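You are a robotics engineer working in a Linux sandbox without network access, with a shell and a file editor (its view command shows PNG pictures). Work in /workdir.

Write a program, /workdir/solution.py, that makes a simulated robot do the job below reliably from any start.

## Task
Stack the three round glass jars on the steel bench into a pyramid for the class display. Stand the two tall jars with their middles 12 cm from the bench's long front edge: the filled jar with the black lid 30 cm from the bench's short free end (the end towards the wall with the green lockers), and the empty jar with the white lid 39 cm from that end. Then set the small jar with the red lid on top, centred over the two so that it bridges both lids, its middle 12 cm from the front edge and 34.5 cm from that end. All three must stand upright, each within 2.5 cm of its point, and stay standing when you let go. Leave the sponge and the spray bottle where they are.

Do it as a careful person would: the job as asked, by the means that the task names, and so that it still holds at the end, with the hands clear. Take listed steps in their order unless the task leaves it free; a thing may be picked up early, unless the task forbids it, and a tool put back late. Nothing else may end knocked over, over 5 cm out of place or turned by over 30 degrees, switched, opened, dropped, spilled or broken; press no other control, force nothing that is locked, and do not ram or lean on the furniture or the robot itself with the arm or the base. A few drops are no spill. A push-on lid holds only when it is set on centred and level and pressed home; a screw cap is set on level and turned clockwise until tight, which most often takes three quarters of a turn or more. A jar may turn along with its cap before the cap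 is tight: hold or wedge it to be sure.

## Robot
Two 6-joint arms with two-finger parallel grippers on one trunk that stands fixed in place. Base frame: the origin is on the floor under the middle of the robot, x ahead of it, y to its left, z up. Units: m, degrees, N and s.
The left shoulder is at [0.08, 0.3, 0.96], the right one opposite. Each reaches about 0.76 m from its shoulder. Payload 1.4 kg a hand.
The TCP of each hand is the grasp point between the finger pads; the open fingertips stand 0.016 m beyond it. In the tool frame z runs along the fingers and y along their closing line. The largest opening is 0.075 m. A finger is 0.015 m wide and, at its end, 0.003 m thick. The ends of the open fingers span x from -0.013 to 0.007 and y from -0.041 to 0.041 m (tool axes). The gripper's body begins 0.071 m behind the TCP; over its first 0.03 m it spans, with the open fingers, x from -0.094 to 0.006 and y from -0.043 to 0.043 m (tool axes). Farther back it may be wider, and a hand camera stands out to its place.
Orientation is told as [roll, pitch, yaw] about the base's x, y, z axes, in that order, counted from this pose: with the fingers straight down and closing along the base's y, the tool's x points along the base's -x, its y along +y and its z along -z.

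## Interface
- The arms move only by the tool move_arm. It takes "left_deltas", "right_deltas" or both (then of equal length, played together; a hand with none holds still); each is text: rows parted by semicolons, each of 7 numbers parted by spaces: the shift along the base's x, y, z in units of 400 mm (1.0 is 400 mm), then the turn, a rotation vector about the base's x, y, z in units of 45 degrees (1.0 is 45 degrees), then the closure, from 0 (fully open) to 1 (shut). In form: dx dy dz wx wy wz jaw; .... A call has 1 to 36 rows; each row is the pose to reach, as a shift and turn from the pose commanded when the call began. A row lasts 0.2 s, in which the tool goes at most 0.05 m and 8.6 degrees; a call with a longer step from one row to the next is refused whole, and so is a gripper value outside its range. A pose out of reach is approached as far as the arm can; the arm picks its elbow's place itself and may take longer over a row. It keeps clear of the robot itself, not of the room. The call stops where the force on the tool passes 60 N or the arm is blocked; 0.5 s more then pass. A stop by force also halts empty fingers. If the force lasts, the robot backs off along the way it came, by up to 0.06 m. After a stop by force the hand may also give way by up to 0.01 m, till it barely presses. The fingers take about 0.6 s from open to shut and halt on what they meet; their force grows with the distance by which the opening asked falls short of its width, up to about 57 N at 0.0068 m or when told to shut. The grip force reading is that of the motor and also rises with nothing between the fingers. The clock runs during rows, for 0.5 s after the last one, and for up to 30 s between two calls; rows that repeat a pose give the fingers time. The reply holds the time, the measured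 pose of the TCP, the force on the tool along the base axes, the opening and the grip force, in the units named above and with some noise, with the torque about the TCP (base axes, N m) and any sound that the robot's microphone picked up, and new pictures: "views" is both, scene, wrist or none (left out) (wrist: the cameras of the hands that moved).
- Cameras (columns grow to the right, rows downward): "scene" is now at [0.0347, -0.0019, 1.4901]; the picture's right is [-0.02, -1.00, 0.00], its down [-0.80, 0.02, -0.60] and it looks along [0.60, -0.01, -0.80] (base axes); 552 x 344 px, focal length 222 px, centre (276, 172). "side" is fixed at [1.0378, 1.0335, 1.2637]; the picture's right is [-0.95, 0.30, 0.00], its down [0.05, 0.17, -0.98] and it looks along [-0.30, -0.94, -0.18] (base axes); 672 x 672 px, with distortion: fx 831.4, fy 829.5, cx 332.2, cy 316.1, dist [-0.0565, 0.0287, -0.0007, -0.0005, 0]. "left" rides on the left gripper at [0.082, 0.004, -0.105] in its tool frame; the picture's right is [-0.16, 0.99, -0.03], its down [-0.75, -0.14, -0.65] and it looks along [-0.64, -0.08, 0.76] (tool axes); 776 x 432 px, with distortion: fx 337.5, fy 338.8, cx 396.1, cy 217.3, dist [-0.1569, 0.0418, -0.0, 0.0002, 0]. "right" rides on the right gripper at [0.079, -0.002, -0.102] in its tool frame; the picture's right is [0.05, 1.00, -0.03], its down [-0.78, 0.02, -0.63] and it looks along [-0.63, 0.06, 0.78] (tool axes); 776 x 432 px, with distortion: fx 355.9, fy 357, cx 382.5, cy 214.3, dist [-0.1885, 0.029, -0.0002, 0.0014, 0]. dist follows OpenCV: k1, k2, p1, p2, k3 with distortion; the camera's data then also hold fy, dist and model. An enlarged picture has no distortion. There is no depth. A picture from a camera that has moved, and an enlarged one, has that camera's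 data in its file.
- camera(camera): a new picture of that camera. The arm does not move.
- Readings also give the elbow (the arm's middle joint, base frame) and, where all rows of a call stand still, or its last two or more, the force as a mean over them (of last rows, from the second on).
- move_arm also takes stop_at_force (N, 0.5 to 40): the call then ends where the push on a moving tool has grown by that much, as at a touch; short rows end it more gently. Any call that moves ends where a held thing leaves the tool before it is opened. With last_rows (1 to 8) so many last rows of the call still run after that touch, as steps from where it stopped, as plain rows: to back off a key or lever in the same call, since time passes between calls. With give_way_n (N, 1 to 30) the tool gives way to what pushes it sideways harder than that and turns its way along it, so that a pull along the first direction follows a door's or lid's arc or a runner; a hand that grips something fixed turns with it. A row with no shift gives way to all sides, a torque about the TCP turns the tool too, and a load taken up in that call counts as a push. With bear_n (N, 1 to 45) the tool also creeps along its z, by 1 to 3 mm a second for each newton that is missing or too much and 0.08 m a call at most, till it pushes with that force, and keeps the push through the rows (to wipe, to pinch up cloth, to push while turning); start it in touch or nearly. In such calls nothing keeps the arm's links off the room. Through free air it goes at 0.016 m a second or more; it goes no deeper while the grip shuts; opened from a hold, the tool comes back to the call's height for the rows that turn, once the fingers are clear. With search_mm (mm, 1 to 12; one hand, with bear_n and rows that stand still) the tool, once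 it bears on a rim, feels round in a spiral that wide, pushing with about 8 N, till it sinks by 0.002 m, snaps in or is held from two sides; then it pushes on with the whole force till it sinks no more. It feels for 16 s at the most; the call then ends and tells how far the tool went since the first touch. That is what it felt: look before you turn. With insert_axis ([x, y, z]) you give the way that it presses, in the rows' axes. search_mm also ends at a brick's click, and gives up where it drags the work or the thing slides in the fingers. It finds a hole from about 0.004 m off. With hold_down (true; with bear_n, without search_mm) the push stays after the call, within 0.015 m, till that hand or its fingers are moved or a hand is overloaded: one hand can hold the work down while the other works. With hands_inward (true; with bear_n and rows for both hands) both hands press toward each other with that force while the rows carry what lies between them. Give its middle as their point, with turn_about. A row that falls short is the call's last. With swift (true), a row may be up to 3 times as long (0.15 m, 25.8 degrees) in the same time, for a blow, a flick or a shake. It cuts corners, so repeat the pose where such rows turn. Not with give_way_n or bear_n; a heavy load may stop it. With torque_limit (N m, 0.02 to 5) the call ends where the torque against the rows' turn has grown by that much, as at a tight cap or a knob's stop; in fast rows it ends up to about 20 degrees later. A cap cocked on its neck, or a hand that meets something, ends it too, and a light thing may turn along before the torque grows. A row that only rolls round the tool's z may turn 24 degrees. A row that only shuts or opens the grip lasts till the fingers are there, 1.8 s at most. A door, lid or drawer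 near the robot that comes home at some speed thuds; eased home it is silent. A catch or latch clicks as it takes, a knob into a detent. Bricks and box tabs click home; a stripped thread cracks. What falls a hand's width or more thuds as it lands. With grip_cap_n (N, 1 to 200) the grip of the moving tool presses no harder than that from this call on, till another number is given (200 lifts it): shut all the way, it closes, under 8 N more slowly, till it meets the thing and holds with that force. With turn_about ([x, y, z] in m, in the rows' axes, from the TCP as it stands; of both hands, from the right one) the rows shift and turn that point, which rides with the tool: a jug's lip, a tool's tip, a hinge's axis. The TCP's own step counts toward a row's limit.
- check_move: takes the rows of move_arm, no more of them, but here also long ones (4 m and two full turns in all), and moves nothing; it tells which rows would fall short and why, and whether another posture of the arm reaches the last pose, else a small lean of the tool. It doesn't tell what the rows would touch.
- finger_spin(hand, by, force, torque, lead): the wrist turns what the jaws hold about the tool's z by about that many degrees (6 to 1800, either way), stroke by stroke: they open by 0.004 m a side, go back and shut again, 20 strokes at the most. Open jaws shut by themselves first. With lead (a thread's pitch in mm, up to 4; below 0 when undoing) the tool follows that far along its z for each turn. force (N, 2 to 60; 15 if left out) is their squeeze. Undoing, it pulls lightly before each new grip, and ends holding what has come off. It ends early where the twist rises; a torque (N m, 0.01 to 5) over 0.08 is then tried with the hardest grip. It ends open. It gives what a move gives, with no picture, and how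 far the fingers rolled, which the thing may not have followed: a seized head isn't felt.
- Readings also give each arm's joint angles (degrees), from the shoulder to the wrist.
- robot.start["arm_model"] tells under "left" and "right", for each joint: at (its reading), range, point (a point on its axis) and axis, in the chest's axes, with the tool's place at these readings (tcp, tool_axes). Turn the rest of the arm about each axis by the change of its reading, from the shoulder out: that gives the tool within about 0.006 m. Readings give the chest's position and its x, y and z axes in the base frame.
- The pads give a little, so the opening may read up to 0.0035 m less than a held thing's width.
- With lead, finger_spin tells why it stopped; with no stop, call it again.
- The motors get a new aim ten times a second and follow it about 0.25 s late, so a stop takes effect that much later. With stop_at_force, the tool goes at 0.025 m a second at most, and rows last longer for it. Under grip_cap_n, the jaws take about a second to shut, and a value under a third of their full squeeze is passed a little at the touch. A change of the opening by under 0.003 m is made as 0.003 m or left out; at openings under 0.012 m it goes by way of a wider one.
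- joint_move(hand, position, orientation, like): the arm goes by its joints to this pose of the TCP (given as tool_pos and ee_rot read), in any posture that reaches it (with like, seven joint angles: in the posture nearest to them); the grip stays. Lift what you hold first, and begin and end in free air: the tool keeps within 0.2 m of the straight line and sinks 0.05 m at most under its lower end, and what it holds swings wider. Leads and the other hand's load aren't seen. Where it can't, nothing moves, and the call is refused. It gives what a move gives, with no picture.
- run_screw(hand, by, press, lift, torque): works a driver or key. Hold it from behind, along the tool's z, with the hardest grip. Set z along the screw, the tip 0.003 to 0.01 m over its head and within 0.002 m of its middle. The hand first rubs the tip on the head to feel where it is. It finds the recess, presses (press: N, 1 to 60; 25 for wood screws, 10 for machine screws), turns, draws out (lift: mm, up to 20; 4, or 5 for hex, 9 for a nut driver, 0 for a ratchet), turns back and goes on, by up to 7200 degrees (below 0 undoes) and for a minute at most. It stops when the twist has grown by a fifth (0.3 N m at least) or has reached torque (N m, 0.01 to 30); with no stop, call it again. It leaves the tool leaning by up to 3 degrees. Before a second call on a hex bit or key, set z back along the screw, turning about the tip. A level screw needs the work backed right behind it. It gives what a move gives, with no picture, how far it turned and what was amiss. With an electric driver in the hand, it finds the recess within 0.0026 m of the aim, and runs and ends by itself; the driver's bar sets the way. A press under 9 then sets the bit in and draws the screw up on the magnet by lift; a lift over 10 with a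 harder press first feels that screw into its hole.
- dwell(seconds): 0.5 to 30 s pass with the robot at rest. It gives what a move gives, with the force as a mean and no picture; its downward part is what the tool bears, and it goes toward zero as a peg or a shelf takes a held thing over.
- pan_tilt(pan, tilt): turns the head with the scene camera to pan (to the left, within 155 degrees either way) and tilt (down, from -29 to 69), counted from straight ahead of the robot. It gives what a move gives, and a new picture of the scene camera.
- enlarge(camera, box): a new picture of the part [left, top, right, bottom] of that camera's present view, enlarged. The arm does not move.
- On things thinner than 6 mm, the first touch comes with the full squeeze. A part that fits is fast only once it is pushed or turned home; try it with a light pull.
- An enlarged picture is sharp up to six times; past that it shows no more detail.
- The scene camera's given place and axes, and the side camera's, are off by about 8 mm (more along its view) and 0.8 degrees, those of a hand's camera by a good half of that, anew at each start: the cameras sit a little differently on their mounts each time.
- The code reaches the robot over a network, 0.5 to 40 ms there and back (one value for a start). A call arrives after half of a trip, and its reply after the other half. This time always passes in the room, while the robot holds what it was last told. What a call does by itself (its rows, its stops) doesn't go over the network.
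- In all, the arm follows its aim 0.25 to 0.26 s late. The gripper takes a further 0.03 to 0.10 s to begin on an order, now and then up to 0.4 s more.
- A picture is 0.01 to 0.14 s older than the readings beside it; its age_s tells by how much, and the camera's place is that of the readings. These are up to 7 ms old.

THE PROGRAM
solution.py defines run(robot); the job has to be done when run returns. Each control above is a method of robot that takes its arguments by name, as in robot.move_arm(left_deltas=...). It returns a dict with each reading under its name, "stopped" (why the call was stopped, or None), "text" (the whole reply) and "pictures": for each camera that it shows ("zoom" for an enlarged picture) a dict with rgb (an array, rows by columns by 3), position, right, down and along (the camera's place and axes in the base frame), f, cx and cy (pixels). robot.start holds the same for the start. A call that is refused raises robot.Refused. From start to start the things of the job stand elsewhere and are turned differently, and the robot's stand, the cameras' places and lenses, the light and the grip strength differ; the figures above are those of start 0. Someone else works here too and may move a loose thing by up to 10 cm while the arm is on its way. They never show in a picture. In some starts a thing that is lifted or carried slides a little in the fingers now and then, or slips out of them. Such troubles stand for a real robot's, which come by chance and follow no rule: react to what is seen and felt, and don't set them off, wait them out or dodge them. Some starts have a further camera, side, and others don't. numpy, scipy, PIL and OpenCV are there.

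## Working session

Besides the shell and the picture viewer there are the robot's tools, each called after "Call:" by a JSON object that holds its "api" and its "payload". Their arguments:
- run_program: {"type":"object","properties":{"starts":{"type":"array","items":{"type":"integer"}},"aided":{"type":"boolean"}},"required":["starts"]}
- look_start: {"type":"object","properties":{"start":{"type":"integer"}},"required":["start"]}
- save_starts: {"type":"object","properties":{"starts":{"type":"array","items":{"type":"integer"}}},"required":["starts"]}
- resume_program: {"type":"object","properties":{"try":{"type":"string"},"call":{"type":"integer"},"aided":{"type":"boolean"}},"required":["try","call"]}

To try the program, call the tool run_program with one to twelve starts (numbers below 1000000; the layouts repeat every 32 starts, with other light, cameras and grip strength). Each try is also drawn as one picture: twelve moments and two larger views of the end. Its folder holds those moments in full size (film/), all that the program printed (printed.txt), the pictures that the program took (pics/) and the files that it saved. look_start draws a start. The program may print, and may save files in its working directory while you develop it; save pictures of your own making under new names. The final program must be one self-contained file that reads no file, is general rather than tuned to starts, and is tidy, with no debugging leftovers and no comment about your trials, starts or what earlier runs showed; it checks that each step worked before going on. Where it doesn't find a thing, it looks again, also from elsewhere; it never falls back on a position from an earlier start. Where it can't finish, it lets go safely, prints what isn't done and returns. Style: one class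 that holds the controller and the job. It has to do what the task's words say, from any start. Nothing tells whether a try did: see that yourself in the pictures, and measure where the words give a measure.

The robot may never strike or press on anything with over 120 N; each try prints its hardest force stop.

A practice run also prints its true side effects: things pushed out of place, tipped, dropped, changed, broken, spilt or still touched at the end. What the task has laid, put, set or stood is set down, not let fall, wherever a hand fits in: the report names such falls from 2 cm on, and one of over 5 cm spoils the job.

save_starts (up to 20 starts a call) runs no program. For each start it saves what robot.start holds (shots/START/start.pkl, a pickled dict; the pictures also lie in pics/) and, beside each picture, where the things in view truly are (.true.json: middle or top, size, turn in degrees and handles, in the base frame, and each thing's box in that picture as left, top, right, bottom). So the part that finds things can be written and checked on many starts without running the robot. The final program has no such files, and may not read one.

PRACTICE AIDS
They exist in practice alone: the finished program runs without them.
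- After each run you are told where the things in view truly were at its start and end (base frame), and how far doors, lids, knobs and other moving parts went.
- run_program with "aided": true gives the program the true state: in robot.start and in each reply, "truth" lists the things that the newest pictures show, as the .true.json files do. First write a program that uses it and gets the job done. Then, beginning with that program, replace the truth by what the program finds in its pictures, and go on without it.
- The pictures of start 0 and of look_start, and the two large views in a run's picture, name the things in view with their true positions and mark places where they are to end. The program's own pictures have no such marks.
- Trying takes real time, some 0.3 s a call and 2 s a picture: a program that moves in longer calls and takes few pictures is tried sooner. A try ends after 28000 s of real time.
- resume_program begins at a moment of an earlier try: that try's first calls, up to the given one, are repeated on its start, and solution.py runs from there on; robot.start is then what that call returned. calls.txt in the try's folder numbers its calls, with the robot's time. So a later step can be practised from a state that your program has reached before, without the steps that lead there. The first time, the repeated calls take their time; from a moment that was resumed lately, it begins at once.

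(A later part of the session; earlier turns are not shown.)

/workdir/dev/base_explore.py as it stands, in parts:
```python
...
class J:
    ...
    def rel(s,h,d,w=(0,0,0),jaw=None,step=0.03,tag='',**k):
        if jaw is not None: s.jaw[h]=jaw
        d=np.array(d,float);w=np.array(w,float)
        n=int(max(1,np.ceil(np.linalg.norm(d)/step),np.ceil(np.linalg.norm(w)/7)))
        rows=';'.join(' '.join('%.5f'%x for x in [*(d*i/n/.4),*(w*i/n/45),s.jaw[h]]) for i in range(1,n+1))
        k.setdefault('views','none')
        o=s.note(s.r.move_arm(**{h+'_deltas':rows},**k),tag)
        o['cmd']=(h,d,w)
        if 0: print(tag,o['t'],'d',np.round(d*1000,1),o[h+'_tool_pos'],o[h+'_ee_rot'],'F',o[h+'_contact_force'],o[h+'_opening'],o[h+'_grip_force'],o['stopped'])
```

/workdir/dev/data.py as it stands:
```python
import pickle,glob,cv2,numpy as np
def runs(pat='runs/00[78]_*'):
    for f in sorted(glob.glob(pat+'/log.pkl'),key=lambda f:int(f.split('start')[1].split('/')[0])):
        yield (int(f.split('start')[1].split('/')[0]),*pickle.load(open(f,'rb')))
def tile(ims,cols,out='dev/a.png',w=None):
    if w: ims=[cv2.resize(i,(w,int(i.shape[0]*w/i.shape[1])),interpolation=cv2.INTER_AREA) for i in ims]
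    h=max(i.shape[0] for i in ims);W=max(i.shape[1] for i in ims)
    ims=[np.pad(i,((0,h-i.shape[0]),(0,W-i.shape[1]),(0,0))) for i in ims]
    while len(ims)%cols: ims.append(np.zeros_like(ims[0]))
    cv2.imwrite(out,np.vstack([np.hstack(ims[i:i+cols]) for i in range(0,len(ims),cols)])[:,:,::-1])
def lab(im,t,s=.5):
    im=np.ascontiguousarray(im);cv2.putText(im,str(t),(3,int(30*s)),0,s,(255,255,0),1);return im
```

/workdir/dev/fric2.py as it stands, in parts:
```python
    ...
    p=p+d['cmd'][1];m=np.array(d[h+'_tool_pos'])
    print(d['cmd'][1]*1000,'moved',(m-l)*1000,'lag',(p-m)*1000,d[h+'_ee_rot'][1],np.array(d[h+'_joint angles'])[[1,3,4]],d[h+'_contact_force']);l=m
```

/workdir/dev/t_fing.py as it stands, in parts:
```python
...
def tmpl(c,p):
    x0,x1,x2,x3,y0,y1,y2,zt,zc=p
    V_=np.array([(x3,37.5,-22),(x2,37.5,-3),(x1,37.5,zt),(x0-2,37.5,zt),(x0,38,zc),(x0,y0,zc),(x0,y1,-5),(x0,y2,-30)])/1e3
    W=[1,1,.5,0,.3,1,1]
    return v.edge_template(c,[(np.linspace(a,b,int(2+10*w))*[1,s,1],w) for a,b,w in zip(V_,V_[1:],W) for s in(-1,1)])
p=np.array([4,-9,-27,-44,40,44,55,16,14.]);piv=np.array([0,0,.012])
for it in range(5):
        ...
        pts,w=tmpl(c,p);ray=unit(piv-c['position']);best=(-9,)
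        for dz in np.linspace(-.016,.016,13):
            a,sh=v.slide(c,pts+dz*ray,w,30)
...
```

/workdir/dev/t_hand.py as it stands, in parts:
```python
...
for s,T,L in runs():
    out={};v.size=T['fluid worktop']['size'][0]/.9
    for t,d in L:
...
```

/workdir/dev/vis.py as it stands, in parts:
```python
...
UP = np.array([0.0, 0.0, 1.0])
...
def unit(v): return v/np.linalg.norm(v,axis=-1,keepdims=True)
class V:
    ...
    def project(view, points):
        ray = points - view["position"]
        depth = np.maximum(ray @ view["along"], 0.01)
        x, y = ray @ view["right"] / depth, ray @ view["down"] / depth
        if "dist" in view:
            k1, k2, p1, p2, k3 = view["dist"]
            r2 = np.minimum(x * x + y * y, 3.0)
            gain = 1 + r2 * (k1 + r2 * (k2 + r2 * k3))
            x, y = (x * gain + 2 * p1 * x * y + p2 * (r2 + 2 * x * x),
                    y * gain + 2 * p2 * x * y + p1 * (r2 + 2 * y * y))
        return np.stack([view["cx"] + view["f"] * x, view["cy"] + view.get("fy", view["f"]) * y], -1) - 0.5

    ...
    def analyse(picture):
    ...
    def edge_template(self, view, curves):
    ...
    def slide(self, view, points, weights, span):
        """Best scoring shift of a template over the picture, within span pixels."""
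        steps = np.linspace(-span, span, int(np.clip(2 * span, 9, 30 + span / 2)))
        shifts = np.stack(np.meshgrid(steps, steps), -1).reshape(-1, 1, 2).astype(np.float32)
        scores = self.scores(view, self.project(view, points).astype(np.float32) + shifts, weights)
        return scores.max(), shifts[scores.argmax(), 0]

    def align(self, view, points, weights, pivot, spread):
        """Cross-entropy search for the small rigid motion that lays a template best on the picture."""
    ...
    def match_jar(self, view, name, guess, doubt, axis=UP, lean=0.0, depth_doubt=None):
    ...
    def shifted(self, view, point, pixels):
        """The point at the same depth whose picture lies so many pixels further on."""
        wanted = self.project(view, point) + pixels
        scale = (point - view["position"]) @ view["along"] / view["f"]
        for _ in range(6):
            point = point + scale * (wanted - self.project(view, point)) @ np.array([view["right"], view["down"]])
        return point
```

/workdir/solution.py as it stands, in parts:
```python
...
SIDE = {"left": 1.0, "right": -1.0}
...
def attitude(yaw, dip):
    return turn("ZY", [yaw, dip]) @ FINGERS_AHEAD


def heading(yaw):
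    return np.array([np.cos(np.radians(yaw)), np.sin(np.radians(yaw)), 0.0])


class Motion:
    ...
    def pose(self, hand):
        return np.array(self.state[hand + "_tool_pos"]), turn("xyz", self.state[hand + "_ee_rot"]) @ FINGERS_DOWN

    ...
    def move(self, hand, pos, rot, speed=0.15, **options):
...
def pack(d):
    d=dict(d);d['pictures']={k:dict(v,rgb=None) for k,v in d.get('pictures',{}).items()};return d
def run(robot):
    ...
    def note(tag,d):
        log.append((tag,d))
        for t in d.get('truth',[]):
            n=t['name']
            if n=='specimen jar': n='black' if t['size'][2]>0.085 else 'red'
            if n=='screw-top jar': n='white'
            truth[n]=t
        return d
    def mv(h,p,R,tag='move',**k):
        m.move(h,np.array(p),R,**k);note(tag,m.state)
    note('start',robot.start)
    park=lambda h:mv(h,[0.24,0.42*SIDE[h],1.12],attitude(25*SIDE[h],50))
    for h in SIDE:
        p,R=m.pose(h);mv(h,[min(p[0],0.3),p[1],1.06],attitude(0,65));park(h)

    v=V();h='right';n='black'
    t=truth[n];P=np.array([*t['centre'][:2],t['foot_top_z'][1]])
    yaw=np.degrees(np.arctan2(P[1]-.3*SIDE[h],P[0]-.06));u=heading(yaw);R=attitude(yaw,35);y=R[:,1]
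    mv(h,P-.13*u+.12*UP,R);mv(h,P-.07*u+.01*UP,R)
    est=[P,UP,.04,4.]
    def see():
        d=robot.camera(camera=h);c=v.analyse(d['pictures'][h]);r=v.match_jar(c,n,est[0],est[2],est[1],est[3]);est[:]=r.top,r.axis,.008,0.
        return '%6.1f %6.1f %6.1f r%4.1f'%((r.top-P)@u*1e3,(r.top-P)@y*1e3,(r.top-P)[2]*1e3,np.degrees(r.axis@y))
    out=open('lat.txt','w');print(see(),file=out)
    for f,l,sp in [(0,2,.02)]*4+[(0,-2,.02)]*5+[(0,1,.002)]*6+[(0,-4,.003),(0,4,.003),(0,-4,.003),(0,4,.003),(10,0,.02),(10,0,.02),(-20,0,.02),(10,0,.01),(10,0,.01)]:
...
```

View /workdir/dev/a.png

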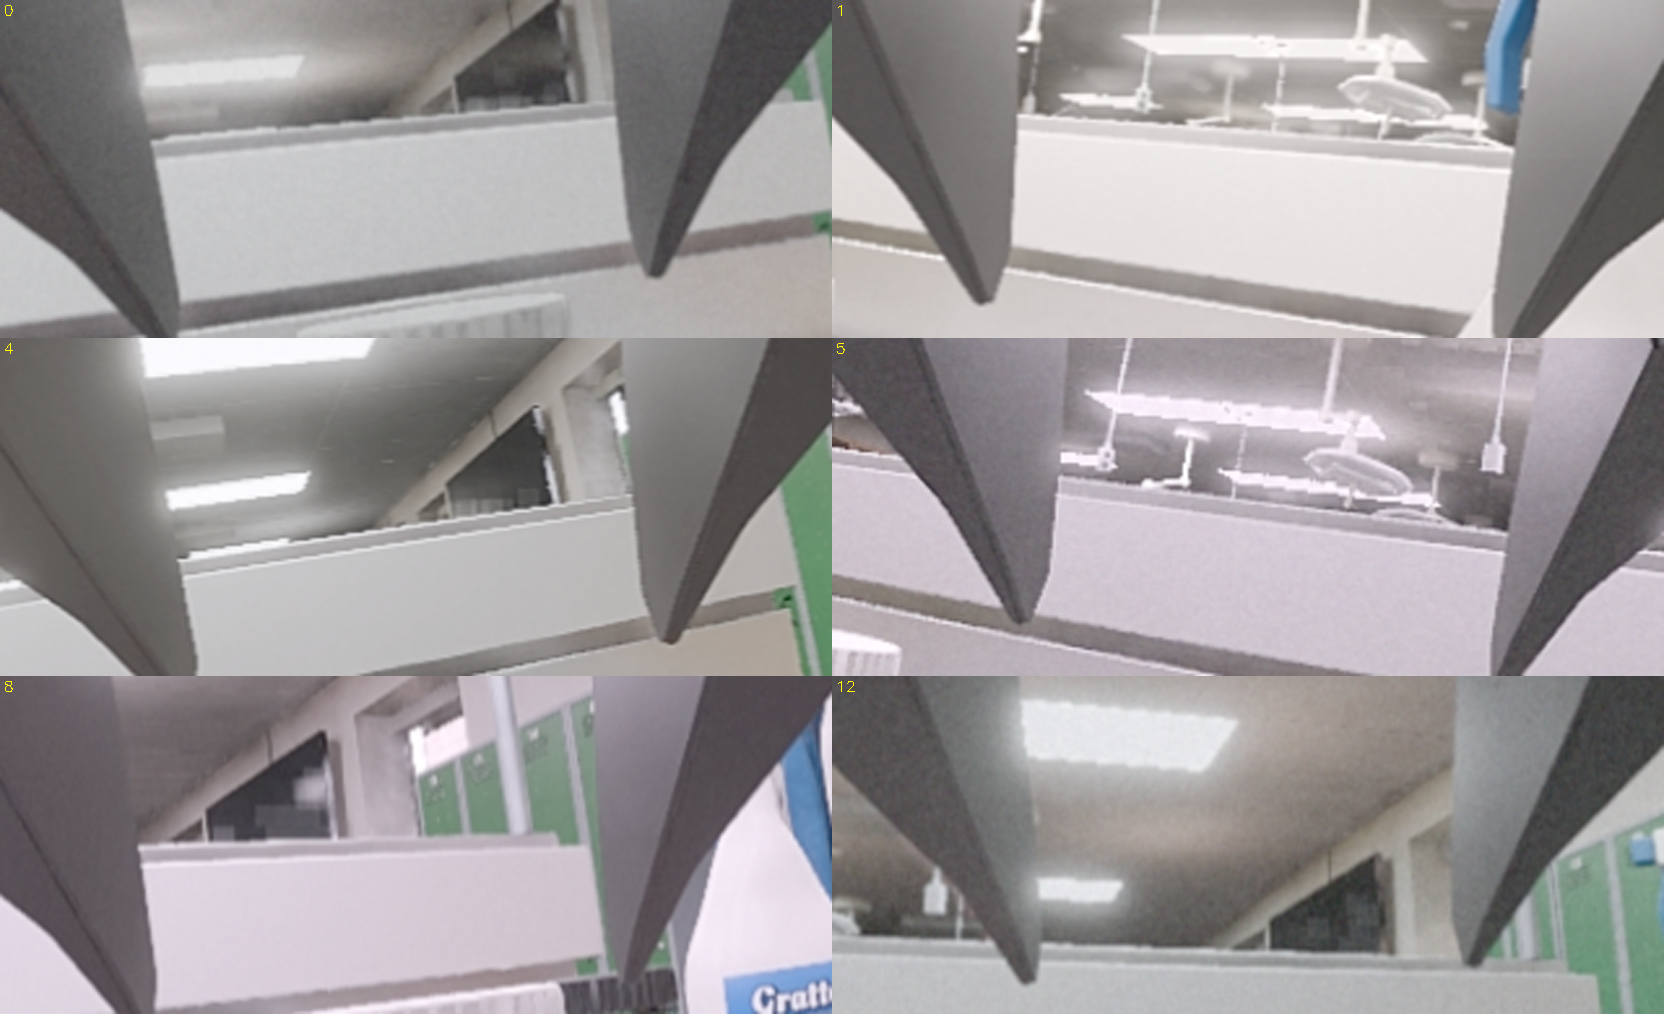

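```bash
cd /workdir && python3 - <<'E'
import re
s=open('dev/t_fing.py').read()
s=s.replace("x0,x1,x2,x3,y0,y1,y2,zt,zc=p","x1,x2,x3,y0,y1,y2,z1=p;x0=5.5")
s=s.replace("V_=np.array([(x3,37.5,-22),(x2,37.5,-3),(x1,37.5,zt),(x0-2,37.5,zt),(x0,38,zc),(x0,y0,zc),(x0,y1,-5),(x0,y2,-30)])/1e3","V_=np.array([(x3,37.5,-22),(x2,37.5,-3),(x1,37.5,16),(x0,37.5,16),(x0,y0,16),(x0,y1,z1),(x0,y2,-35)])/1e3")
s=s.replace("W=[1,1,.5,0,.3,1,1]","W=[.6,1,1,.3,1.3,1]")
s=s.replace("p=np.array([4,-9,-27,-44,40,44,55,16,14.])","p=np.array([-8,-27,-44,40,44.5,53,-12.])").replace("np.linspace(-.016,.016,13)","np.linspace(-.02,.02,17)")
open('dev/t_fing.py','w').write(s)
E
time python3 dev/t_fing.py
```

```text
0 [ -8.  -27.  -44.   40.   44.5  53.  -12. ] 0.474 0.366 [ 2.3 -0.3 -3.1] [4.6 2.6 5.4] [0.2 0.  0.3]Traceback (most recent call last):
  File "/workdir/dev/t_fing.py", line 34, in <module>
    if it<4: p=minimize(f,p,method='Nelder-Mead',options=dict(maxfev=300,initial_simplex=np.vstack([p,p+np.eye(9)]))).x
                                                                                                      ~^~~~~~~~~~
ValueError: operands could not be broadcast together with shapes (7,) (9,9) 

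real	0m6.232s
user	0m8.700s
sys	0m0.376s
```

View /workdir/dev/a.png

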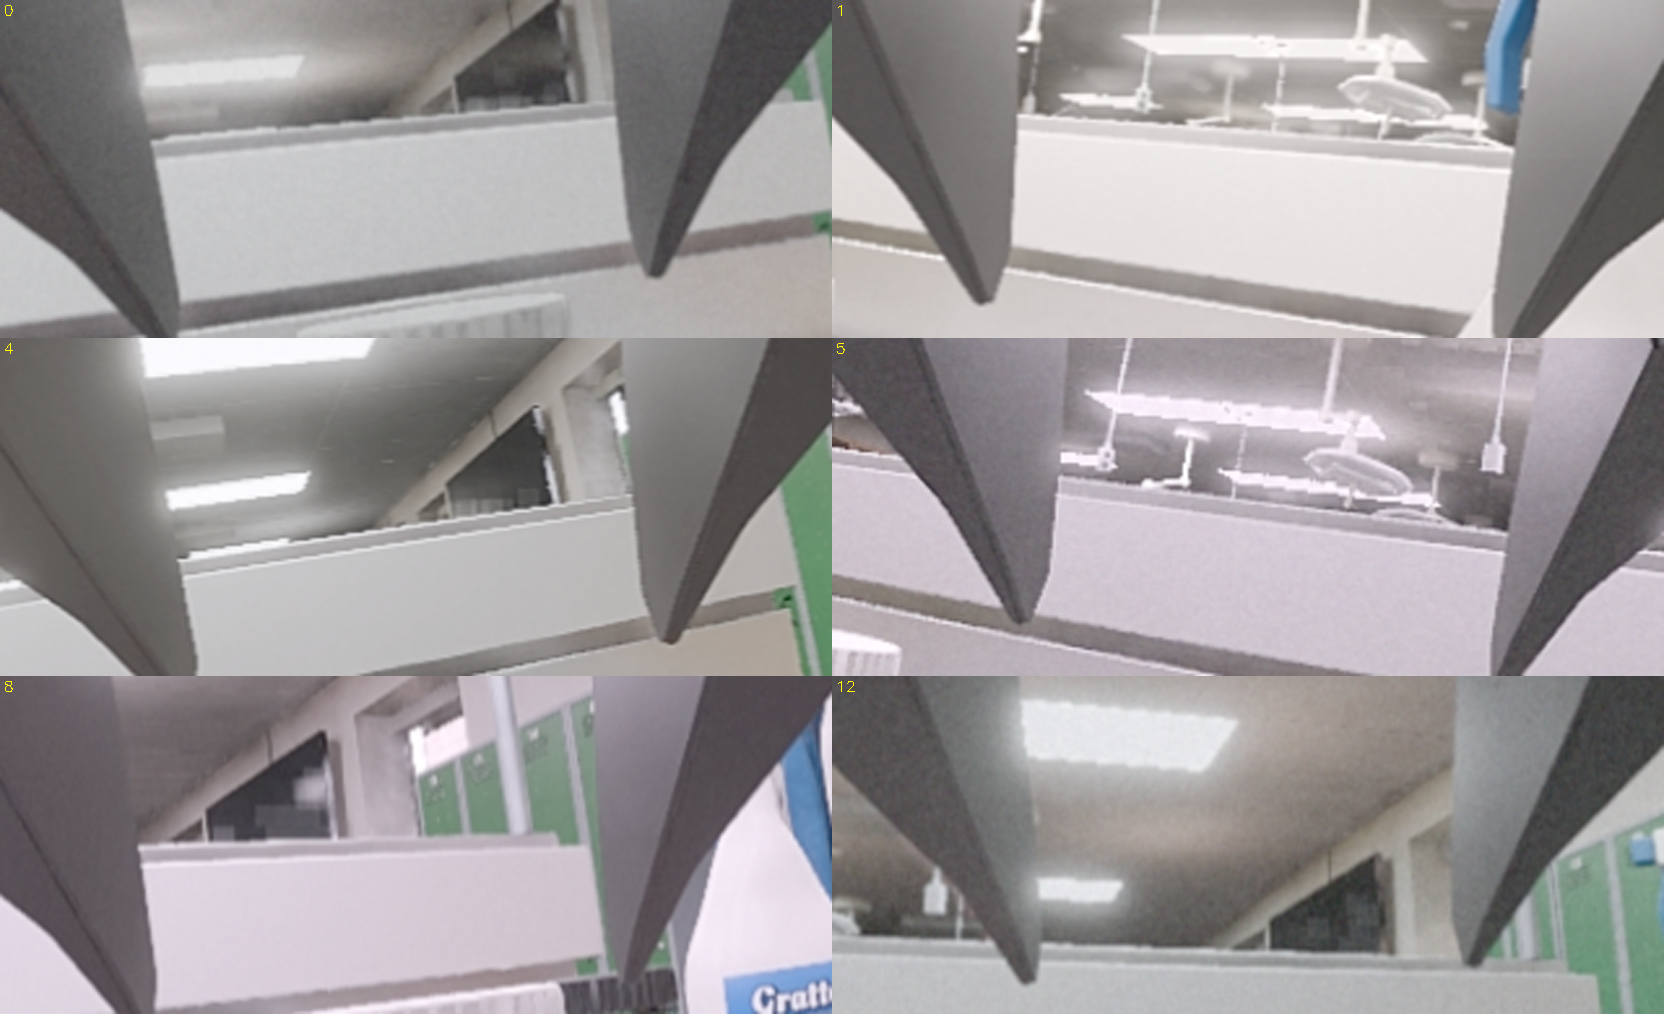

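```bash
cd /workdir && sed -i 's/np.eye(9)/np.eye(7)/' dev/t_fing.py && time python3 dev/t_fing.py
```

```text
0 [ -8.  -27.  -44.   40.   44.5  53.  -12. ] 0.474 0.366 [ 2.3 -0.3 -3.1] [4.6 2.6 5.4] [0.2 0.  0.3]
1 [ -7.7 -22.9 -35.5  39.6  44.3  54.1 -11. ] 0.645 0.518 [ 2.4 -0.3 -3.1] [4.5 2.7 5.2] [0.2 0.  0.2]
2 [ -7.3 -22.8 -34.7  39.6  44.3  54.2 -11. ] 0.65 0.524 [ 2.3 -0.3 -3. ] [4.5 2.7 5.2] [0.2 0.  0.2]
3 [ -7.1 -22.7 -34.5  39.6  44.3  54.3 -10.9] 0.652 0.527 [ 2.3 -0.3 -3. ] [4.5 2.7 5.2] [0.2 0.  0.2]
4 [ -7.1 -22.6 -34.5  39.6  44.3  54.3 -10.9] 0.653 0.53 [ 2.2 -0.3 -3. ] [4.5 2.7 5.2] [0.2 0.  0.2]
real	0m39.369s
user	0m52.820s
sys	0m0.372s
```

View /workdir/dev/a.png

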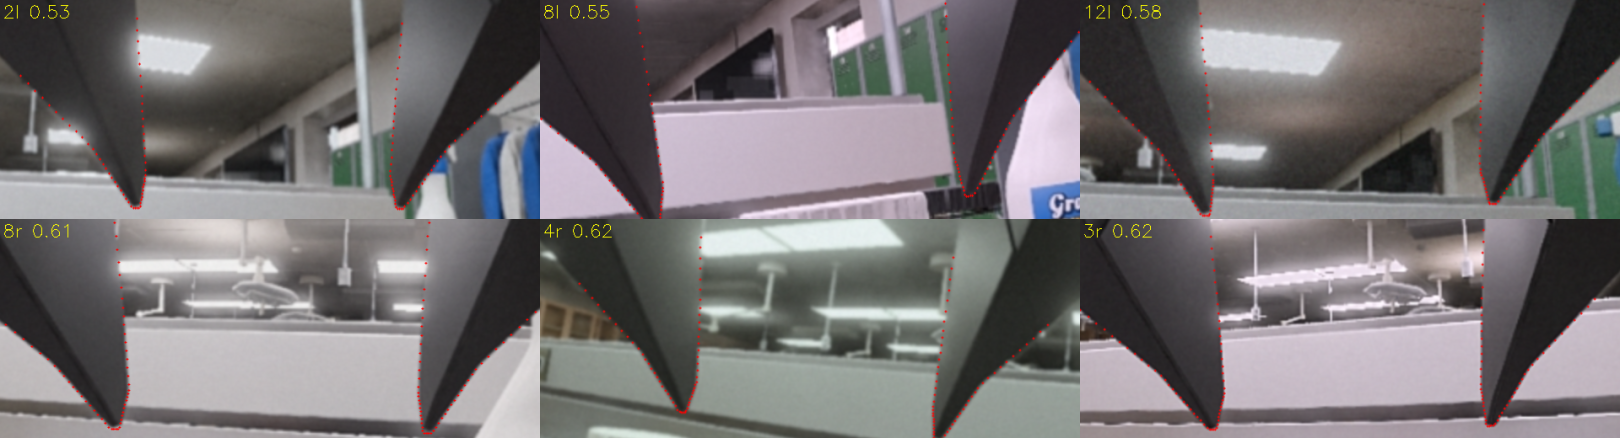

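```bash
cd /workdir && cat > dev/exp_tail.py <<'E'

FINGER_OUTLINE = np.array([(-35, 38.3, -22), (-23, 38.3, -3), (-7.2, 38.3, 16), (5.6, 38.3, 16), (5.6, 40.4, 16), (5.6, 45.2, -11.4), (5.6, 55.4, -36)]) / 1000
FINGER_WEIGHTS = (0.6, 1, 1, 0.3, 1.3, 1)
import pickle
np.set_printoptions(precision=1,suppress=True,linewidth=200)
class X(Motion,V):
    def __init__(self,robot):
        Motion.__init__(self,robot);V.__init__(self);self.mount={};self.level={h:np.eye(3) for h in SIDE};self.log=[];self.truth={};self.out=open('dbg.txt','w')
        self.note('start',robot.start)
    def p(self,*a): print(*a,file=self.out,flush=True)
    def note(self,tag,d):
        self.log.append((tag,d))
        for t in d.get('truth',[]):
            n=t['name']
            if n=='specimen jar': n='black' if max(t['size'])>0.095 else 'red'
            if n=='screw-top jar': n='white'
            self.truth[n]=t
        d['all']=dict(self.truth)
        return d
    def top(self,n):
        t=self.truth[n];return np.array([*t['centre'][:2],t['foot_top_z'][1]+(.0035 if n=='white' else 0)])
    def mv(self,h,p,R,tag='move',**k):
        self.move(h,np.array(p),R,**k);self.note(tag,self.state)
    def find_fingers(self,hand,view):
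        pos,rot=self.pose(hand)
        corners=[pos+(FINGER_OUTLINE*[1,side,1])@rot.T for side in(-1,1)]
        points,weights=self.edge_template(view,[(np.linspace(a,b,int(2+10*w)),w) for line in corners for a,b,w in zip(line,line[1:],FINGER_WEIGHTS)])
        ray=unit(pos-view['position']);best=(-9,)
        for dz in np.linspace(-.02,.02,17):
            a,sh=self.slide(view,points+dz*ray,weights,30)
            if a>best[0]: best=(a,self.shifted(view,pos+dz*ray,sh)-pos)
        a,sh,sp=self.align(view,points+best[1],weights,pos+best[1],np.array([.0005,.0008,.002,0,0,.008]))
        self.mount[hand]=(best[1]+sh)@rot;self.p('fingers',hand,round(a,2),self.mount[hand]*1e3)
    def hand_view(self,hand):
        view=self.analyse(self.state['pictures'][hand]);pos,rot=self.pose(hand)
        if hand not in self.mount: self.find_fingers(hand,view)
        L=self.level[hand]
        view['position']=pos+(view['position']-rot@self.mount[hand]-pos)@L
        for k in('right','down','along'): view[k]=np.array(view[k])@L
        return view
    def show(self,h,n,tag):
        s=self.state;t=self.truth[n]
        self.p(f"{tag:8s} t{s['t']:.1f} aim-pos",(s['aim'][1]-s[h+'_tool_pos'])*1e3,'F',np.array(s[h+'_contact_force']),'open %.1f'%(s[h+'_opening']*1e3),s[h+'_grip_force'],'jar-tcp',(self.top(n)-s[h+'_tool_pos'])*1e3,'foot %.1f'%((t['foot_top_z'][0]-self.z)*1e3),'h %.1f'%(np.diff(t['foot_top_z'])[0]*1e3),s['stopped'] or '')
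def run(robot):
    m=X(robot)
    park=lambda h:m.mv(h,[0.24,0.42*SIDE[h],1.12],attitude(25*SIDE[h],50))
    for h in SIDE:
        p,R=m.pose(h);m.mv(h,[min(p[0],0.3),p[1],1.06],attitude(0,65));park(h)
    m.note('scene',robot.pan_tilt(pan=0,tilt=50))
    W=m.truth['fluid worktop'];m.size=W['size'][0]/.9;m.z=m.truth['black']['foot_top_z'][0];m.p(W)
    for h,n,dip in(('right','black',35),('left','red',45),('right','white',30)):
        P=m.top(n);yaw=np.degrees(np.arctan2(P[1]-.3*SIDE[h],P[0]-.06));u=heading(yaw);R=attitude(yaw,dip);side=np.cross(UP,u);F=np.array([u,side,UP])
        m.mv(h,P-.13*u+.12*UP,R,views='scene');P=m.top(n)
        first=True
        for back,up in((.1,.04),(.06,.01),(.034,0),(.03,0),(.018,0),(.002,0)):
            m.mv(h,P-back*u+(up-.007)*UP,m.level[h]@R,tag='look '+n,speed=.06 if back>.05 else .02,views='wrist')
            s=m.match_jar(m.hand_view(h),n,P,.04 if first else .01,lean=4. if first else 0.,depth_doubt=None if first else .002);first=False
            pos=m.pose(h)[0];r=Rotation.from_rotvec(np.cross(UP,s.axis)*(1 if back>.05 else 0))
            m.level[h]=m.level[h]@r.as_matrix();P=pos+r.inv().apply(s.top-pos)
            m.p(n,back,'score %.2f'%s.score,'rel',F@(P-pos)*1e3,'axis',np.degrees(F@s.axis)[:2],'vs truth',F@(P-m.top(n))*1e3,'truth',m.top(n)*1e3)
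        R=m.level[h]@R;G,R=m.pose(h);m.jaw[h]=1;m.state=m.note('close',robot.move_arm(**{h+'_deltas':'0 0 0 0 0 0 1;0 0 0 0 0 0 1'},views='both'));m.state['aim']=(h,G,R);m.show(h,n,'close')
        for dz in(.005,.01,.015,.02,.03,.04):
            m.mv(h,G+dz*UP,R,speed=.03,views='wrist');m.show(h,n,'up %d'%(dz*1e3))
        D=np.array([-.12,0,0]) if n!='red' else np.array([-.02,.1,0]);G=G+D
        m.mv(h,G+.04*UP,R,speed=.08,views='both',tag='carry');m.show(h,n,'carry')
        for dz in(.03,.02,.015,.01,.005,0,-.005,-.01,-.015,0):
            m.mv(h,G+dz*UP,R,speed=.03,views='wrist');m.show(h,n,'dn %d'%(dz*1e3))
        m.jaw[h]=0;m.state=m.note('open',robot.move_arm(**{h+'_deltas':'0 0 0 0 0 0 0;0 0 0 0 0 0 0'},views='wrist'));m.state['aim']=(h,G,R);m.show(h,n,'open')
        m.mv(h,G-.03*u+.02*UP,R,speed=.04,views='wrist');m.show(h,n,'back')
        m.mv(h,G-.1*u+.12*UP,R);park(h)
    pickle.dump((m.truth,m.log),open('log.pkl','wb'))
E
cat dev/motion_v0.py dev/vis.py dev/exp_tail.py > solution.py; python3 -c "import solution"
```

```text
(no output)
```

Call:
{"api": "run_program", "payload": {"starts": [0,2], "aided": true}}

```text
start 0: the program ran to its end; ended at 141 s after 92 calls; force stops 0; side effects: none; picture: runs/010_start0/film.png
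truly, at the start (base frame, m): specimen jar middle [0.689, -0.098, 0.921], turned -91.0 degrees; fluid worktop top [0.751, 0.048, 0.867], turned -91.0 degrees; screw-top jar middle [0.719, 0.106, 0.92], turned 85.0 degrees; specimen jar middle [0.552, 0.202, 0.901], turned 90.0 degrees; sponge middle [0.516, -0.232, 0.883]; lid middle [0.719, 0.106, 0.969], turned 85.0 degrees; fluid pump outlet valve middle [0.625, 0.557, 1.083], turned to -0.0 degrees (shut 0.0, open 90.0); fluid cupboard left door middle [0.46, 0.275, 0.469], turned to 0.0 degrees (shut 0.0, open 100.0); fluid cupboard right door middle [0.451, -0.165, 0.469], turned to 0.0 degrees (shut 0.0, open 100.0)
truly, at the end (base frame, m): specimen jar middle [0.75, -0.161, 0.921], turned -97.0 degrees; fluid worktop top [0.751, 0.048, 0.867], turned -91.0 degrees; screw-top jar middle [0.719, 0.106, 0.92], turned 85.0 degrees; specimen jar middle [0.531, 0.299, 0.901], turned 89.0 degrees; sponge middle [0.516, -0.232, 0.883]; fluid pump outlet valve middle [0.625, 0.557, 1.083], turned to -0.0 degrees (shut 0.0, open 90.0)
truly, parts that move: fluid pump outlet valve turns from 0 (shut) to 90 (open) degrees: -0 at the start, -0 to -0 on the way, -0 at the end; fluid cupboard left door turns from 0 (shut) to 100 (open) degrees: 0 at the start, 0 to 0 on the way, 0 at the end; fluid cupboard right door turns from 0 (shut) to 100 (open) degrees: 0 at the start, 0 to 0 on the way, 0 at the end; second disinfectant bottle trigger turns from 0 (shut) to 20 (open) degrees: -0 at the start, -0 to -0 on the way, -0 at the end

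start 2: the program ran to its end; ended at 142 s after 92 calls; force stops 0; side effects: table sponge was pushed out of place; table sponge was to be left alone; picture: runs/010_start2/film.png
truly, at the start (base frame, m): specimen jar middle [0.631, -0.118, 0.927], turned 100.0 degrees; fluid worktop top [0.7, 0.111, 0.872], turned -86.0 degrees; screw-top jar middle [0.63, 0.116, 0.926], turned -86.0 degrees; specimen jar middle [0.482, 0.146, 0.907], turned -162.0 degrees; sponge middle [0.499, -0.177, 0.889]; lid middle [0.63, 0.116, 0.976], turned -86.0 degrees; fluid cupboard left door middle [0.384, 0.313, 0.468], turned to 0.0 degrees (shut 0.0, open 100.0); fluid pump outlet valve middle [0.524, 0.615, 1.092], turned to -0.0 degrees (shut 0.0, open 90.0)
truly, at the end (base frame, m): specimen jar middle [0.533, -0.12, 0.927], turned 118.0 degrees; fluid worktop top [0.7, 0.111, 0.872], turned -86.0 degrees; screw-top jar middle [0.513, 0.114, 0.926], turned -86.0 degrees; specimen jar middle [0.425, 0.167, 0.907], turned -170.0 degrees; fluid pump outlet valve middle [0.524, 0.615, 1.092], turned to -0.0 degrees (shut 0.0, open 90.0); sponge middle [0.447, -0.212, 0.889]; lid middle [0.513, 0.114, 0.976], turned -85.0 degrees
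truly, parts that move: fluid cupboard left door turns from 0 (shut) to 100 (open) degrees: 0 at the start, 0 to 0 on the way, 0 at the end; fluid pump outlet valve turns from 0 (shut) to 90 (open) degrees: -0 at the start, -0 to -0 on the way, -0 at the end; second disinfectant bottle trigger turns from 0 (shut) to 20 (open) degrees: -0 at the start, -0 to -0 on the way, -0 at the end; fluid pump switch turns from -24 (shut) to 24 (open) degrees: -24 at the start, -24 to -24 on the way, -24 at the end
```

```bash
cd /workdir && cut -c1-150 runs/010_start2/dbg.txt; grep -E "^(black|white|red|fing|close)" runs/010_start0/dbg.txt | cut -c1-150
```

```text
{'name': 'fluid worktop', 'top': [0.7, 0.111, 0.872], 'size': [0.9, 0.66], 'yaw': -86.0}
fingers right 0.69 [-3.9  1.2 -1.5]
black 0.1 score 0.64 rel [ 95.5  -4.  -28.7] axis [-0.9 -4. ] vs truth [-2.1 -1.2  4.5] truth [ 631. -118.  982.]
black 0.06 score 0.64 rel [58.5 -1.1 -3.7] axis [-0.2 -0.1] vs truth [-1.8 -2.5  4.6] truth [ 631. -118.  982.]
black 0.034 score 0.63 rel [32.1  1.4  5.9] axis [-0.3  0.1] vs truth [-1.9 -1.8  4.5] truth [ 631. -118.  982.]
black 0.03 score 0.63 rel [28.6  2.2  6.3] axis [-0.4  0. ] vs truth [-1.8  1.   4.2] truth [ 631. -118.  982.]
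black 0.018 score 0.58 rel [17.6  0.9  7.1] axis [-0.4 -0.1] vs truth [-2.1  1.9  4.5] truth [ 631. -118.  982.]
black 0.002 score 0.53 rel [ 1.6 -0.4  7.2] axis [-0.8  0.1] vs truth [-2.4  2.7  5.1] truth [ 631. -118.  982.]
close    t23.4 aim-pos [-0.1  0.2  0.2] F [-3.6 -1.3  0.4] open 66.6 57.1 jar-tcp [ 4.6 -0.5  2.3] foot 0.0 h 110.0 
up 5     t24.4 aim-pos [1.6 1.2 3.5] F [-2.1 -1.5 -4.3] open 66.6 57.4 jar-tcp [ 4.3 -0.5  1.6] foot 0.0 h 111.0 
up 10    t25.3 aim-pos [3.9 1.  7.9] F [-4.1 -2.2 -4. ] open 66.6 56.5 jar-tcp [ 2.6 -1.7  3. ] foot 0.0 h 113.0 
up 15    t26.4 aim-pos [ 6.7  3.2 12. ] F [-4.7 -1.  -5.7] open 66.6 56.9 jar-tcp [ 1.4 -0.5  3.1] foot 0.0 h 114.0 
up 20    t27.8 aim-pos [3.6 0.3 7.6] F [-8.1 -2.9 -7.9] open 66.6 56.8 jar-tcp [ 2.3 -1.4  1.7] foot 9.0 h 113.0 
up 30    t28.9 aim-pos [1.9 2.6 8.8] F [-7.  -1.8 -7.4] open 66.6 56.7 jar-tcp [1.6 0.9 1.9] foot 18.0 h 113.0 
up 40    t30.3 aim-pos [ 0.3 -0.1 -0.1] F [ 0.9 -0.8 -5.9] open 66.6 57.2 jar-tcp [ 4.  -0.8  0. ] foot 37.0 h 111.0 
carry    t32.5 aim-pos [ 0.4  0.6 -3. ] F [ 6.1  1.8 -1.2] open 66.6 57.0 jar-tcp [ 3.1 -2.1  1.1] foot 40.0 h 112.0 
dn 30    t33.6 aim-pos [-2.  -0.1 -0.8] F [3.9 2.2 0.1] open 66.6 56.3 jar-tcp [3.7 0.2 2.3] foot 29.0 h 112.0 
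dn 20    t34.6 aim-pos [-2.3 -2.7 -8.4] F [1.7 0.8 0.8] open 66.6 56.7 jar-tcp [ 5.4 -0.4  2.7] foot 26.0 h 113.0 
dn 15    t35.7 aim-pos [ -3.8  -0.9 -10. ] F [0.8 0.4 2.2] open 66.6 57.4 jar-tcp [4.9 2.4 4.1] foot 24.0 h 113.0 
dn 10    t36.9 aim-pos [ -2.6  -4.7 -11.6] F [-3.9 -0.9  0.1] open 66.6 57.1 jar-tcp [6.1 0.6 5.5] foot 20.0 h 115.0 
dn 5     t38.0 aim-pos [ -3.3  -3.4 -14.3] F [-1.3  0.5  4.1] open 66.6 57.0 jar-tcp [5.4 1.9 5.8] foot 19.0 h 114.0 
dn 0     t39.4 aim-pos [ -6.4  -5.8 -14.8] F [-1.4  1.5  6.8] open 66.6 57.3 jar-tcp [6.3 2.5 7.3] foot 14.0 h 116.0 
dn -5    t40.7 aim-pos [ -7.1  -7.9 -16.5] F [-0.9  2.7  9.5] open 66.6 57.2 jar-tcp [6.6 4.4 8.6] foot 11.0 h 117.0 
dn -10   t42.1 aim-pos [-11.8 -13.7 -16.2] F [0.1 3.8 8.1] open 66.6 56.7 jar-tcp [ 7.9  5.6 10.9] foot 5.0 h 120.0 
dn -15   t43.7 aim-pos [-10.5 -12.4 -17.5] F [-1.2  4.2  6.2] open 66.6 57.3 jar-tcp [ 8.2  6.9 12.6] foot 3.0 h 120.0 
dn 0     t44.9 aim-pos [-7.1 -1.2 -2.2] F [3.3 5.9 7.1] open 66.6 56.9 jar-tcp [6.6 5.1 9.9] foot 5.0 h 115.0 
open     t46.0 aim-pos [32.9 40.4 59.3] F [0.  0.  2.3] open 75.0 0.0 jar-tcp [59.6 36.7 61.4] foot 0.0 h 110.0 
back     t48.8 aim-pos [ 6.1  3.7 16.5] F [3.  0.5 1. ] open 75.0 0.0 jar-tcp [61.4  9.1 -1.4] foot 0.0 h 110.0 
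fingers left 0.63 [-3.3 -0.1 -3.4]
red 0.1 score 0.65 rel [ 99.5   6.5 -35.4] axis [1.7 0.9] vs truth [-1.9  4.4 -5.4] truth [482. 146. 942.]
red 0.06 score 0.66 rel [61.5  1.5 -0.6] axis [-0.   0.1] vs truth [ 0.6  4.6 -5.3] truth [482. 146. 942.]
red 0.034 score 0.69 rel [34.3 -0.9  9.7] axis [-0.5  0. ] vs truth [ 0.5  3.7 -5.4] truth [482. 146. 942.]
red 0.03 score 0.69 rel [28.7 -1.1  6.8] axis [-0.1 -0. ] vs truth [ 0.8  2.6 -5.2] truth [482. 146. 942.]
red 0.018 score 0.68 rel [17.5 -2.   7.9] axis [-0.1 -0.1] vs truth [ 0.9  1.3 -5.3] truth [482. 146. 942.]
red 0.002 score 0.61 rel [1.9 0.3 7.1] axis [ 0.2 -0.1] vs truth [ 0.9  0.8 -5.1] truth [482. 146. 942.]
close    t68.8 aim-pos [-1.   0.4  0.2] F [-2.4  2.   0. ] open 60.0 57.0 jar-tcp [-0.2 -1.4 12.4] foot 0.0 h 70.0 
up 5     t69.7 aim-pos [ 2.9 -2.1  3.8] F [ 4.4 -1.4 -2.2] open 60.0 57.5 jar-tcp [-0.3 -1.9 13. ] foot 0.0 h 72.0 
up 10    t70.7 aim-pos [ 7.5 -2.7  8.1] F [-0.9  1.  -4.3] open 60.0 57.5 jar-tcp [-0.7 -0.5 14.3] foot -1.0 h 75.0 
up 15    t71.8 aim-pos [ 8.6 -3.2  8.3] F [ 4.4 -1.1 -4.6] open 60.0 57.1 jar-tcp [-1.6 -1.  13.5] foot 3.0 h 75.0 
up 20    t73.0 aim-pos [ 0.7 -1.5  3.3] F [ 1.  -1.2 -4.8] open 60.0 57.1 jar-tcp [-0.5 -2.3 12.5] foot 15.0 h 72.0 
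up 30    t74.2 aim-pos [ 1.  -0.4  2.9] F [ 0.6  0.1 -6.4] open 60.0 57.1 jar-tcp [-0.2 -1.2 12.1] foot 26.0 h 71.0 
up 40    t75.8 aim-pos [-11.5   2.4 -24. ] F [ 0.2 -0.8  0.1] open 0.0 41.1 jar-tcp [-15.7   1.6 -51.8] foot 0.0 h 70.0 stopped in row 3 (left hand): 
carry    t77.8 aim-pos [ -2.3   0.5 -10.2] F [ 1.8 -1.3  1. ] open 0.0 41.5 jar-tcp [  13.5 -100.3  -38. ] foot 0.0 h 70.0 
dn 30    t79.2 aim-pos [-0.3  1.2 -3.4] F [-2.2  0.5  0.2] open 0.0 41.0 jar-tcp [ 15.5 -99.6 -21.2] foot 0.0 h 70.0 
dn 20    t80.3 aim-pos [-1.2 -3.   2.6] F [ 3.1 -0.6  2.1] open 0.0 41.3 jar-tcp [  14.6 -103.8   -5.2] foot 0.0 h 70.0 
dn 15    t81.3 aim-pos [-1.7  0.  -1.3] F [ 2.9 -0.2  0.4] open 0.0 41.5 jar-tcp [  14.1 -100.8   -4.1] foot 0.0 h 70.0 
dn 10    t82.2 aim-pos [-1.3 -0.4  0.6] F [3.1 0.9 2.7] open 0.0 41.4 jar-tcp [  14.5 -101.2    2.8] foot 0.0 h 70.0 
dn 5     t83.2 aim-pos [-1.1 -1.2  0.9] F [-1.2  0.6  1.7] open 0.0 41.4 jar-tcp [  14.7 -102.     8.1] foot 0.0 h 70.0 
dn 0     t84.2 aim-pos [ 0.1 -0.2  1.9] F [2.3 1.  2.7] open 0.0 41.5 jar-tcp [  15.9 -101.    14.1] foot 0.0 h 70.0 
dn -5    t85.1 aim-pos [-0.2  0.7  1.3] F [-0.1  0.1  2. ] open 0.0 41.6 jar-tcp [  15.6 -100.1   18.5] foot 0.0 h 70.0 
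dn -10   t86.1 aim-pos [-0.2 -0.4  0.7] F [ 0.2 -0.8  2.1] open 0.0 41.6 jar-tcp [  15.6 -101.2   22.9] foot 0.0 h 70.0 
dn -15   t87.0 aim-pos [ 0.2 -0.2  1.2] F [0.2 0.5 2.4] open 0.0 41.6 jar-tcp [  16.  -101.    28.4] foot 0.0 h 70.0 
dn 0     t88.2 aim-pos [-0.2 -1.3 -2.4] F [-0.4 -0.9 -2.5] open 0.0 41.7 jar-tcp [  15.6 -102.1    9.8] foot 0.0 h 70.0 
open     t89.7 aim-pos [ 0.  -0.9 -4.3] F [-0.9 -0.4 -1.2] open 75.0 0.0 jar-tcp [  15.8 -101.7    7.9] foot 0.0 h 70.0 
back     t91.3 aim-pos [ 0.4 -1.  -1.4] F [ 4.8 -1.7 -0.3] open 75.0 0.1 jar-tcp [  44.4 -112.1   -9.2] foot 0.0 h 70.0 
white 0.1 score 0.45 rel [105.5  -2.6 -28. ] axis [0.7 0.7] vs truth [ 4.7 -0.2  5.8] truth [630.  116.  983.5]
white 0.06 score 0.44 rel [60.2  0.4  0.3] axis [ 1.4 -0.5] vs truth [4.9 2.5 8.7] truth [630.  116.  983.5]
white 0.034 score 0.45 rel [26.1 -1.4  3.9] axis [ 0.6 -1.1] vs truth [-2.8  3.1  7.3] truth [630.  116.  983.5]
white 0.03 score 0.36 rel [23.1 -4.7 17.1] axis [-1.6 -1.3] vs truth [-10.5  -0.8   8.2] truth [630.  116.  983.5]
white 0.018 score 0.42 rel [25.5 -0.5 -3.2] axis [ 0.7 -1.1] vs truth [-2.6 -0.6  7.2] truth [630.  116.  983.5]
white 0.002 score 0.40 rel [16.3  2.4  6.2] axis [ 1.2 -0. ] vs truth [4.9 1.9 9. ] truth [630.  116.  983.5]
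close    t113.0 aim-pos [1.1 1.6 3.6] F [-3.2 -1.4 -0.2] open 69.6 56.8 jar-tcp [9.  6.7 1.8] foot 0.0 h 109.0 
up 5     t114.1 aim-pos [3.7 1.2 3.7] F [ 3.1  1.7 -3.2] open 69.6 56.7 jar-tcp [10.6  4.3 -0.1] foot 3.0 h 109.0 
up 10    t115.1 aim-pos [ 0.4  2.3 -9.4] F [ 1.4  1.  -3.4] open 69.6 57.0 jar-tcp [10.3  8.4  1.8] foot 20.0 h 112.0 
up 15    t116.0 aim-pos [  5.6   3.6 -12.2] F [-2.7 -1.5 -2. ] open 69.6 57.3 jar-tcp [12.5  6.7  2. ] foot 29.0 h 111.0 
up 20    t116.8 aim-pos [ 5.6  3.6 -7.3] F [ 0.4 -0.1 -1.5] open 69.6 56.9 jar-tcp [12.5  6.7  1.9] foot 29.0 h 111.0 
up 30    t117.7 aim-pos [ 7.7  7.6 -5.4] F [ 5.6  5.  -2. ] open 69.6 57.4 jar-tcp [10.6  7.7 -0.2] foot 36.0 h 110.0 
up 40    t118.7 aim-pos [14.6  6.7 -6.8] F [ 1.9  0.6 -3.4] open 69.6 57.4 jar-tcp [12.5  5.8  1.4] foot 48.0 h 111.0 
carry    t120.6 aim-pos [  0.3  -1.5 -27.5] F [7.7 6.7 2.9] open 69.6 57.3 jar-tcp [15.2  7.6  4.7] foot 69.0 h 114.0 
dn 30    t122.6 aim-pos [ -5.7  -5.  -35.2] F [3.2 3.2 3.8] open 69.6 57.2 jar-tcp [16.2 10.1 11. ] foot 66.0 h 121.0 
dn 20    t124.7 aim-pos [ -8.1  -5.6 -41.7] F [0.1 0.3 7. ] open 69.6 56.7 jar-tcp [17.8 10.5 13.5] foot 64.0 h 122.0 
dn 15    t126.9 aim-pos [-0.6 -2.1 21.6] F [-3.7 -4.   0.8] open 70.0 57.2 jar-tcp [14.3  4.   4.8] foot 0.0 h 109.0 
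dn 10    t128.2 aim-pos [ 2.8  1.9 15.8] F [ 1.1 -0.7  2.7] open 70.0 56.7 jar-tcp [13.7  5.   3. ] foot 0.0 h 108.0 
dn 5     t129.2 aim-pos [ 3.9  3.7 10. ] F [7.5 7.3 3. ] open 70.0 57.3 jar-tcp [12.8  4.8  2.2] foot 0.0 h 108.0 
dn 0     t130.1 aim-pos [5.2 2.6 5.1] F [-0.6 -1.   2.8] open 70.0 57.3 jar-tcp [13.1  4.7  3.3] foot 0.0 h 109.0 
dn -5    t131.1 aim-pos [ 2.5 -0.2  0.5] F [-3.1 -3.2  4. ] open 70.0 56.5 jar-tcp [13.4  6.9  6.7] foot -1.0 h 113.0 
dn -10   t132.0 aim-pos [-1.5 -1.7 -4.5] F [-0.2 -0.5  5.7] open 70.0 56.8 jar-tcp [13.4  8.4  8.7] foot -1.0 h 115.0 
dn -15   t133.0 aim-pos [-1.8 -2.6 -8.7] F [-4.2 -2.8  5.7] open 70.0 56.6 jar-tcp [14.1  8.5  9.5] foot -2.0 h 116.0 
dn 0     t133.9 aim-pos [1.8 0.6 5. ] F [ 0.3 -0.6 -0.2] open 70.0 56.7 jar-tcp [12.7  6.7  5.2] foot 0.0 h 111.0 
open     t135.1 aim-pos [ 8.7  5.9 14.9] F [-0.3 -1.8  1.3] open 75.0 0.0 jar-tcp [20.6 11.  12.1] foot 0.0 h 108.0 
back     t136.6 aim-pos [ 3.3  0.5 21.7] F [ 3.1  3.2 -0.9] open 75.0 0.1 jar-tcp [39.4 23.3 -1.1] foot 0.0 h 108.0 
fingers right 0.67 [ 0.8 -3.2 -7.8]
black 0.1 score 0.64 rel [ 94.2  -1.  -28.9] axis [-1.1 -2. ] vs truth [-5.4  1.3  5. ] truth [689. -98. 975.]
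black 0.06 score 0.13 rel [ 66.7 -12.1 -11.2] axis [-1.3  0.3] vs truth [24.  41.4  4.8] truth [ 686. -153.  975.]
black 0.034 score 0.01 rel [26.1 -7.1  9.6] axis [-0.7 -0.7] vs truth [-20.   47.8   2.9] truth [ 725. -155.  975.]
black 0.03 score 0.11 rel [19.4  5.4 13.7] axis [1.  0.7] vs truth [-29.7  54.2   3.2] truth [ 725. -156.  975.]
black 0.018 score 0.07 rel [28.7 -7.9  8.2] axis [ 0.  -1.3] vs truth [-20.5  47.8   6. ] truth [ 726. -156.  975.]
black 0.002 score 0.06 rel [0.9 0.  6.9] axis [-0.1  0.1] vs truth [-43.   60.3   8.4] truth [ 750. -161.  975.]
close    t25.2 aim-pos [-0.2  0.8 -0.2] F [-1.6 -0.3 -0.6] open 0.0 37.1 jar-tcp [ 60.  -43.2  -1.7] foot 0.0 h 108.0 
fingers left 0.81 [ 1.7  1.9 -3.3]
red 0.1 score 0.63 rel [ 96.5  -2.3 -20.4] axis [-2.4 -0.3] vs truth [-3.3 -2.2  9.3] truth [552. 202. 935.]
red 0.06 score 0.61 rel [60.  -0.4  0.5] axis [-0.5  0.1] vs truth [-2.8 -3.9  9.5] truth [552. 202. 935.]
red 0.034 score 0.67 rel [31.6  0.5  7.9] axis [-0.7 -0.1] vs truth [-3.  -3.9 10. ] truth [552. 202. 935.]
red 0.03 score 0.67 rel [30.2  1.1  9. ] axis [-0.9 -0. ] vs truth [-3.2 -2.  10. ] truth [552. 202. 935.]
red 0.018 score 0.67 rel [17.6  1.1  8.5] axis [-0.7 -0.2] vs truth [-3.3 -1.1 10.2] truth [552. 202. 935.]
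red 0.002 score 0.66 rel [2.1 0.6 8.3] axis [-0.  -0.2] vs truth [-2.7 -0.9  9.9] truth [552. 202. 935.]
close    t63.9 aim-pos [-0.7  0.1 -0.5] F [-1.3  0.   0.9] open 58.8 56.8 jar-tcp [ 4.3 -0.4 -2.1] foot 0.0 h 68.0 
white 0.1 score 0.49 rel [ 96.1   2.9 -32.8] axis [ 1.  -1.3] vs truth [-6.2  1.2  5.3] truth [719.  106.  976.5]
white 0.06 score 0.57 rel [72.5  1.6  2.1] axis [0.9 0.3] vs truth [-1.7  2.8  9.9] truth [719.  106.  976.5]
white 0.034 score 0.55 rel [76.5  0.8 23.5] axis [ 0.8 -0.2] vs truth [-0.   4.4  9.1] truth [719.  106.  976.5]
white 0.03 score 0.56 rel [72.5 -2.3 35.9] axis [-2.4  0.3] vs truth [-1.1  2.9  9.6] truth [719.  106.  976.5]
white 0.018 score 0.57 rel [74.5 -3.6 27. ] axis [0.2 0.1] vs truth [ 0.2 -1.1  9.9] truth [719.  106.  976.5]
white 0.002 score 0.53 rel [70.5 -0.7 16.8] axis [ 0.6 -0.2] vs truth [-0.1 -1.2  9.3] truth [719.  106.  976.5]
close    t113.8 aim-pos [-0.7  0.  -1.5] F [-1.4 -1.   0.4] open 0.0 43.4 jar-tcp [59.2 37.5  6. ] foot 0.0 h 106.0 
```

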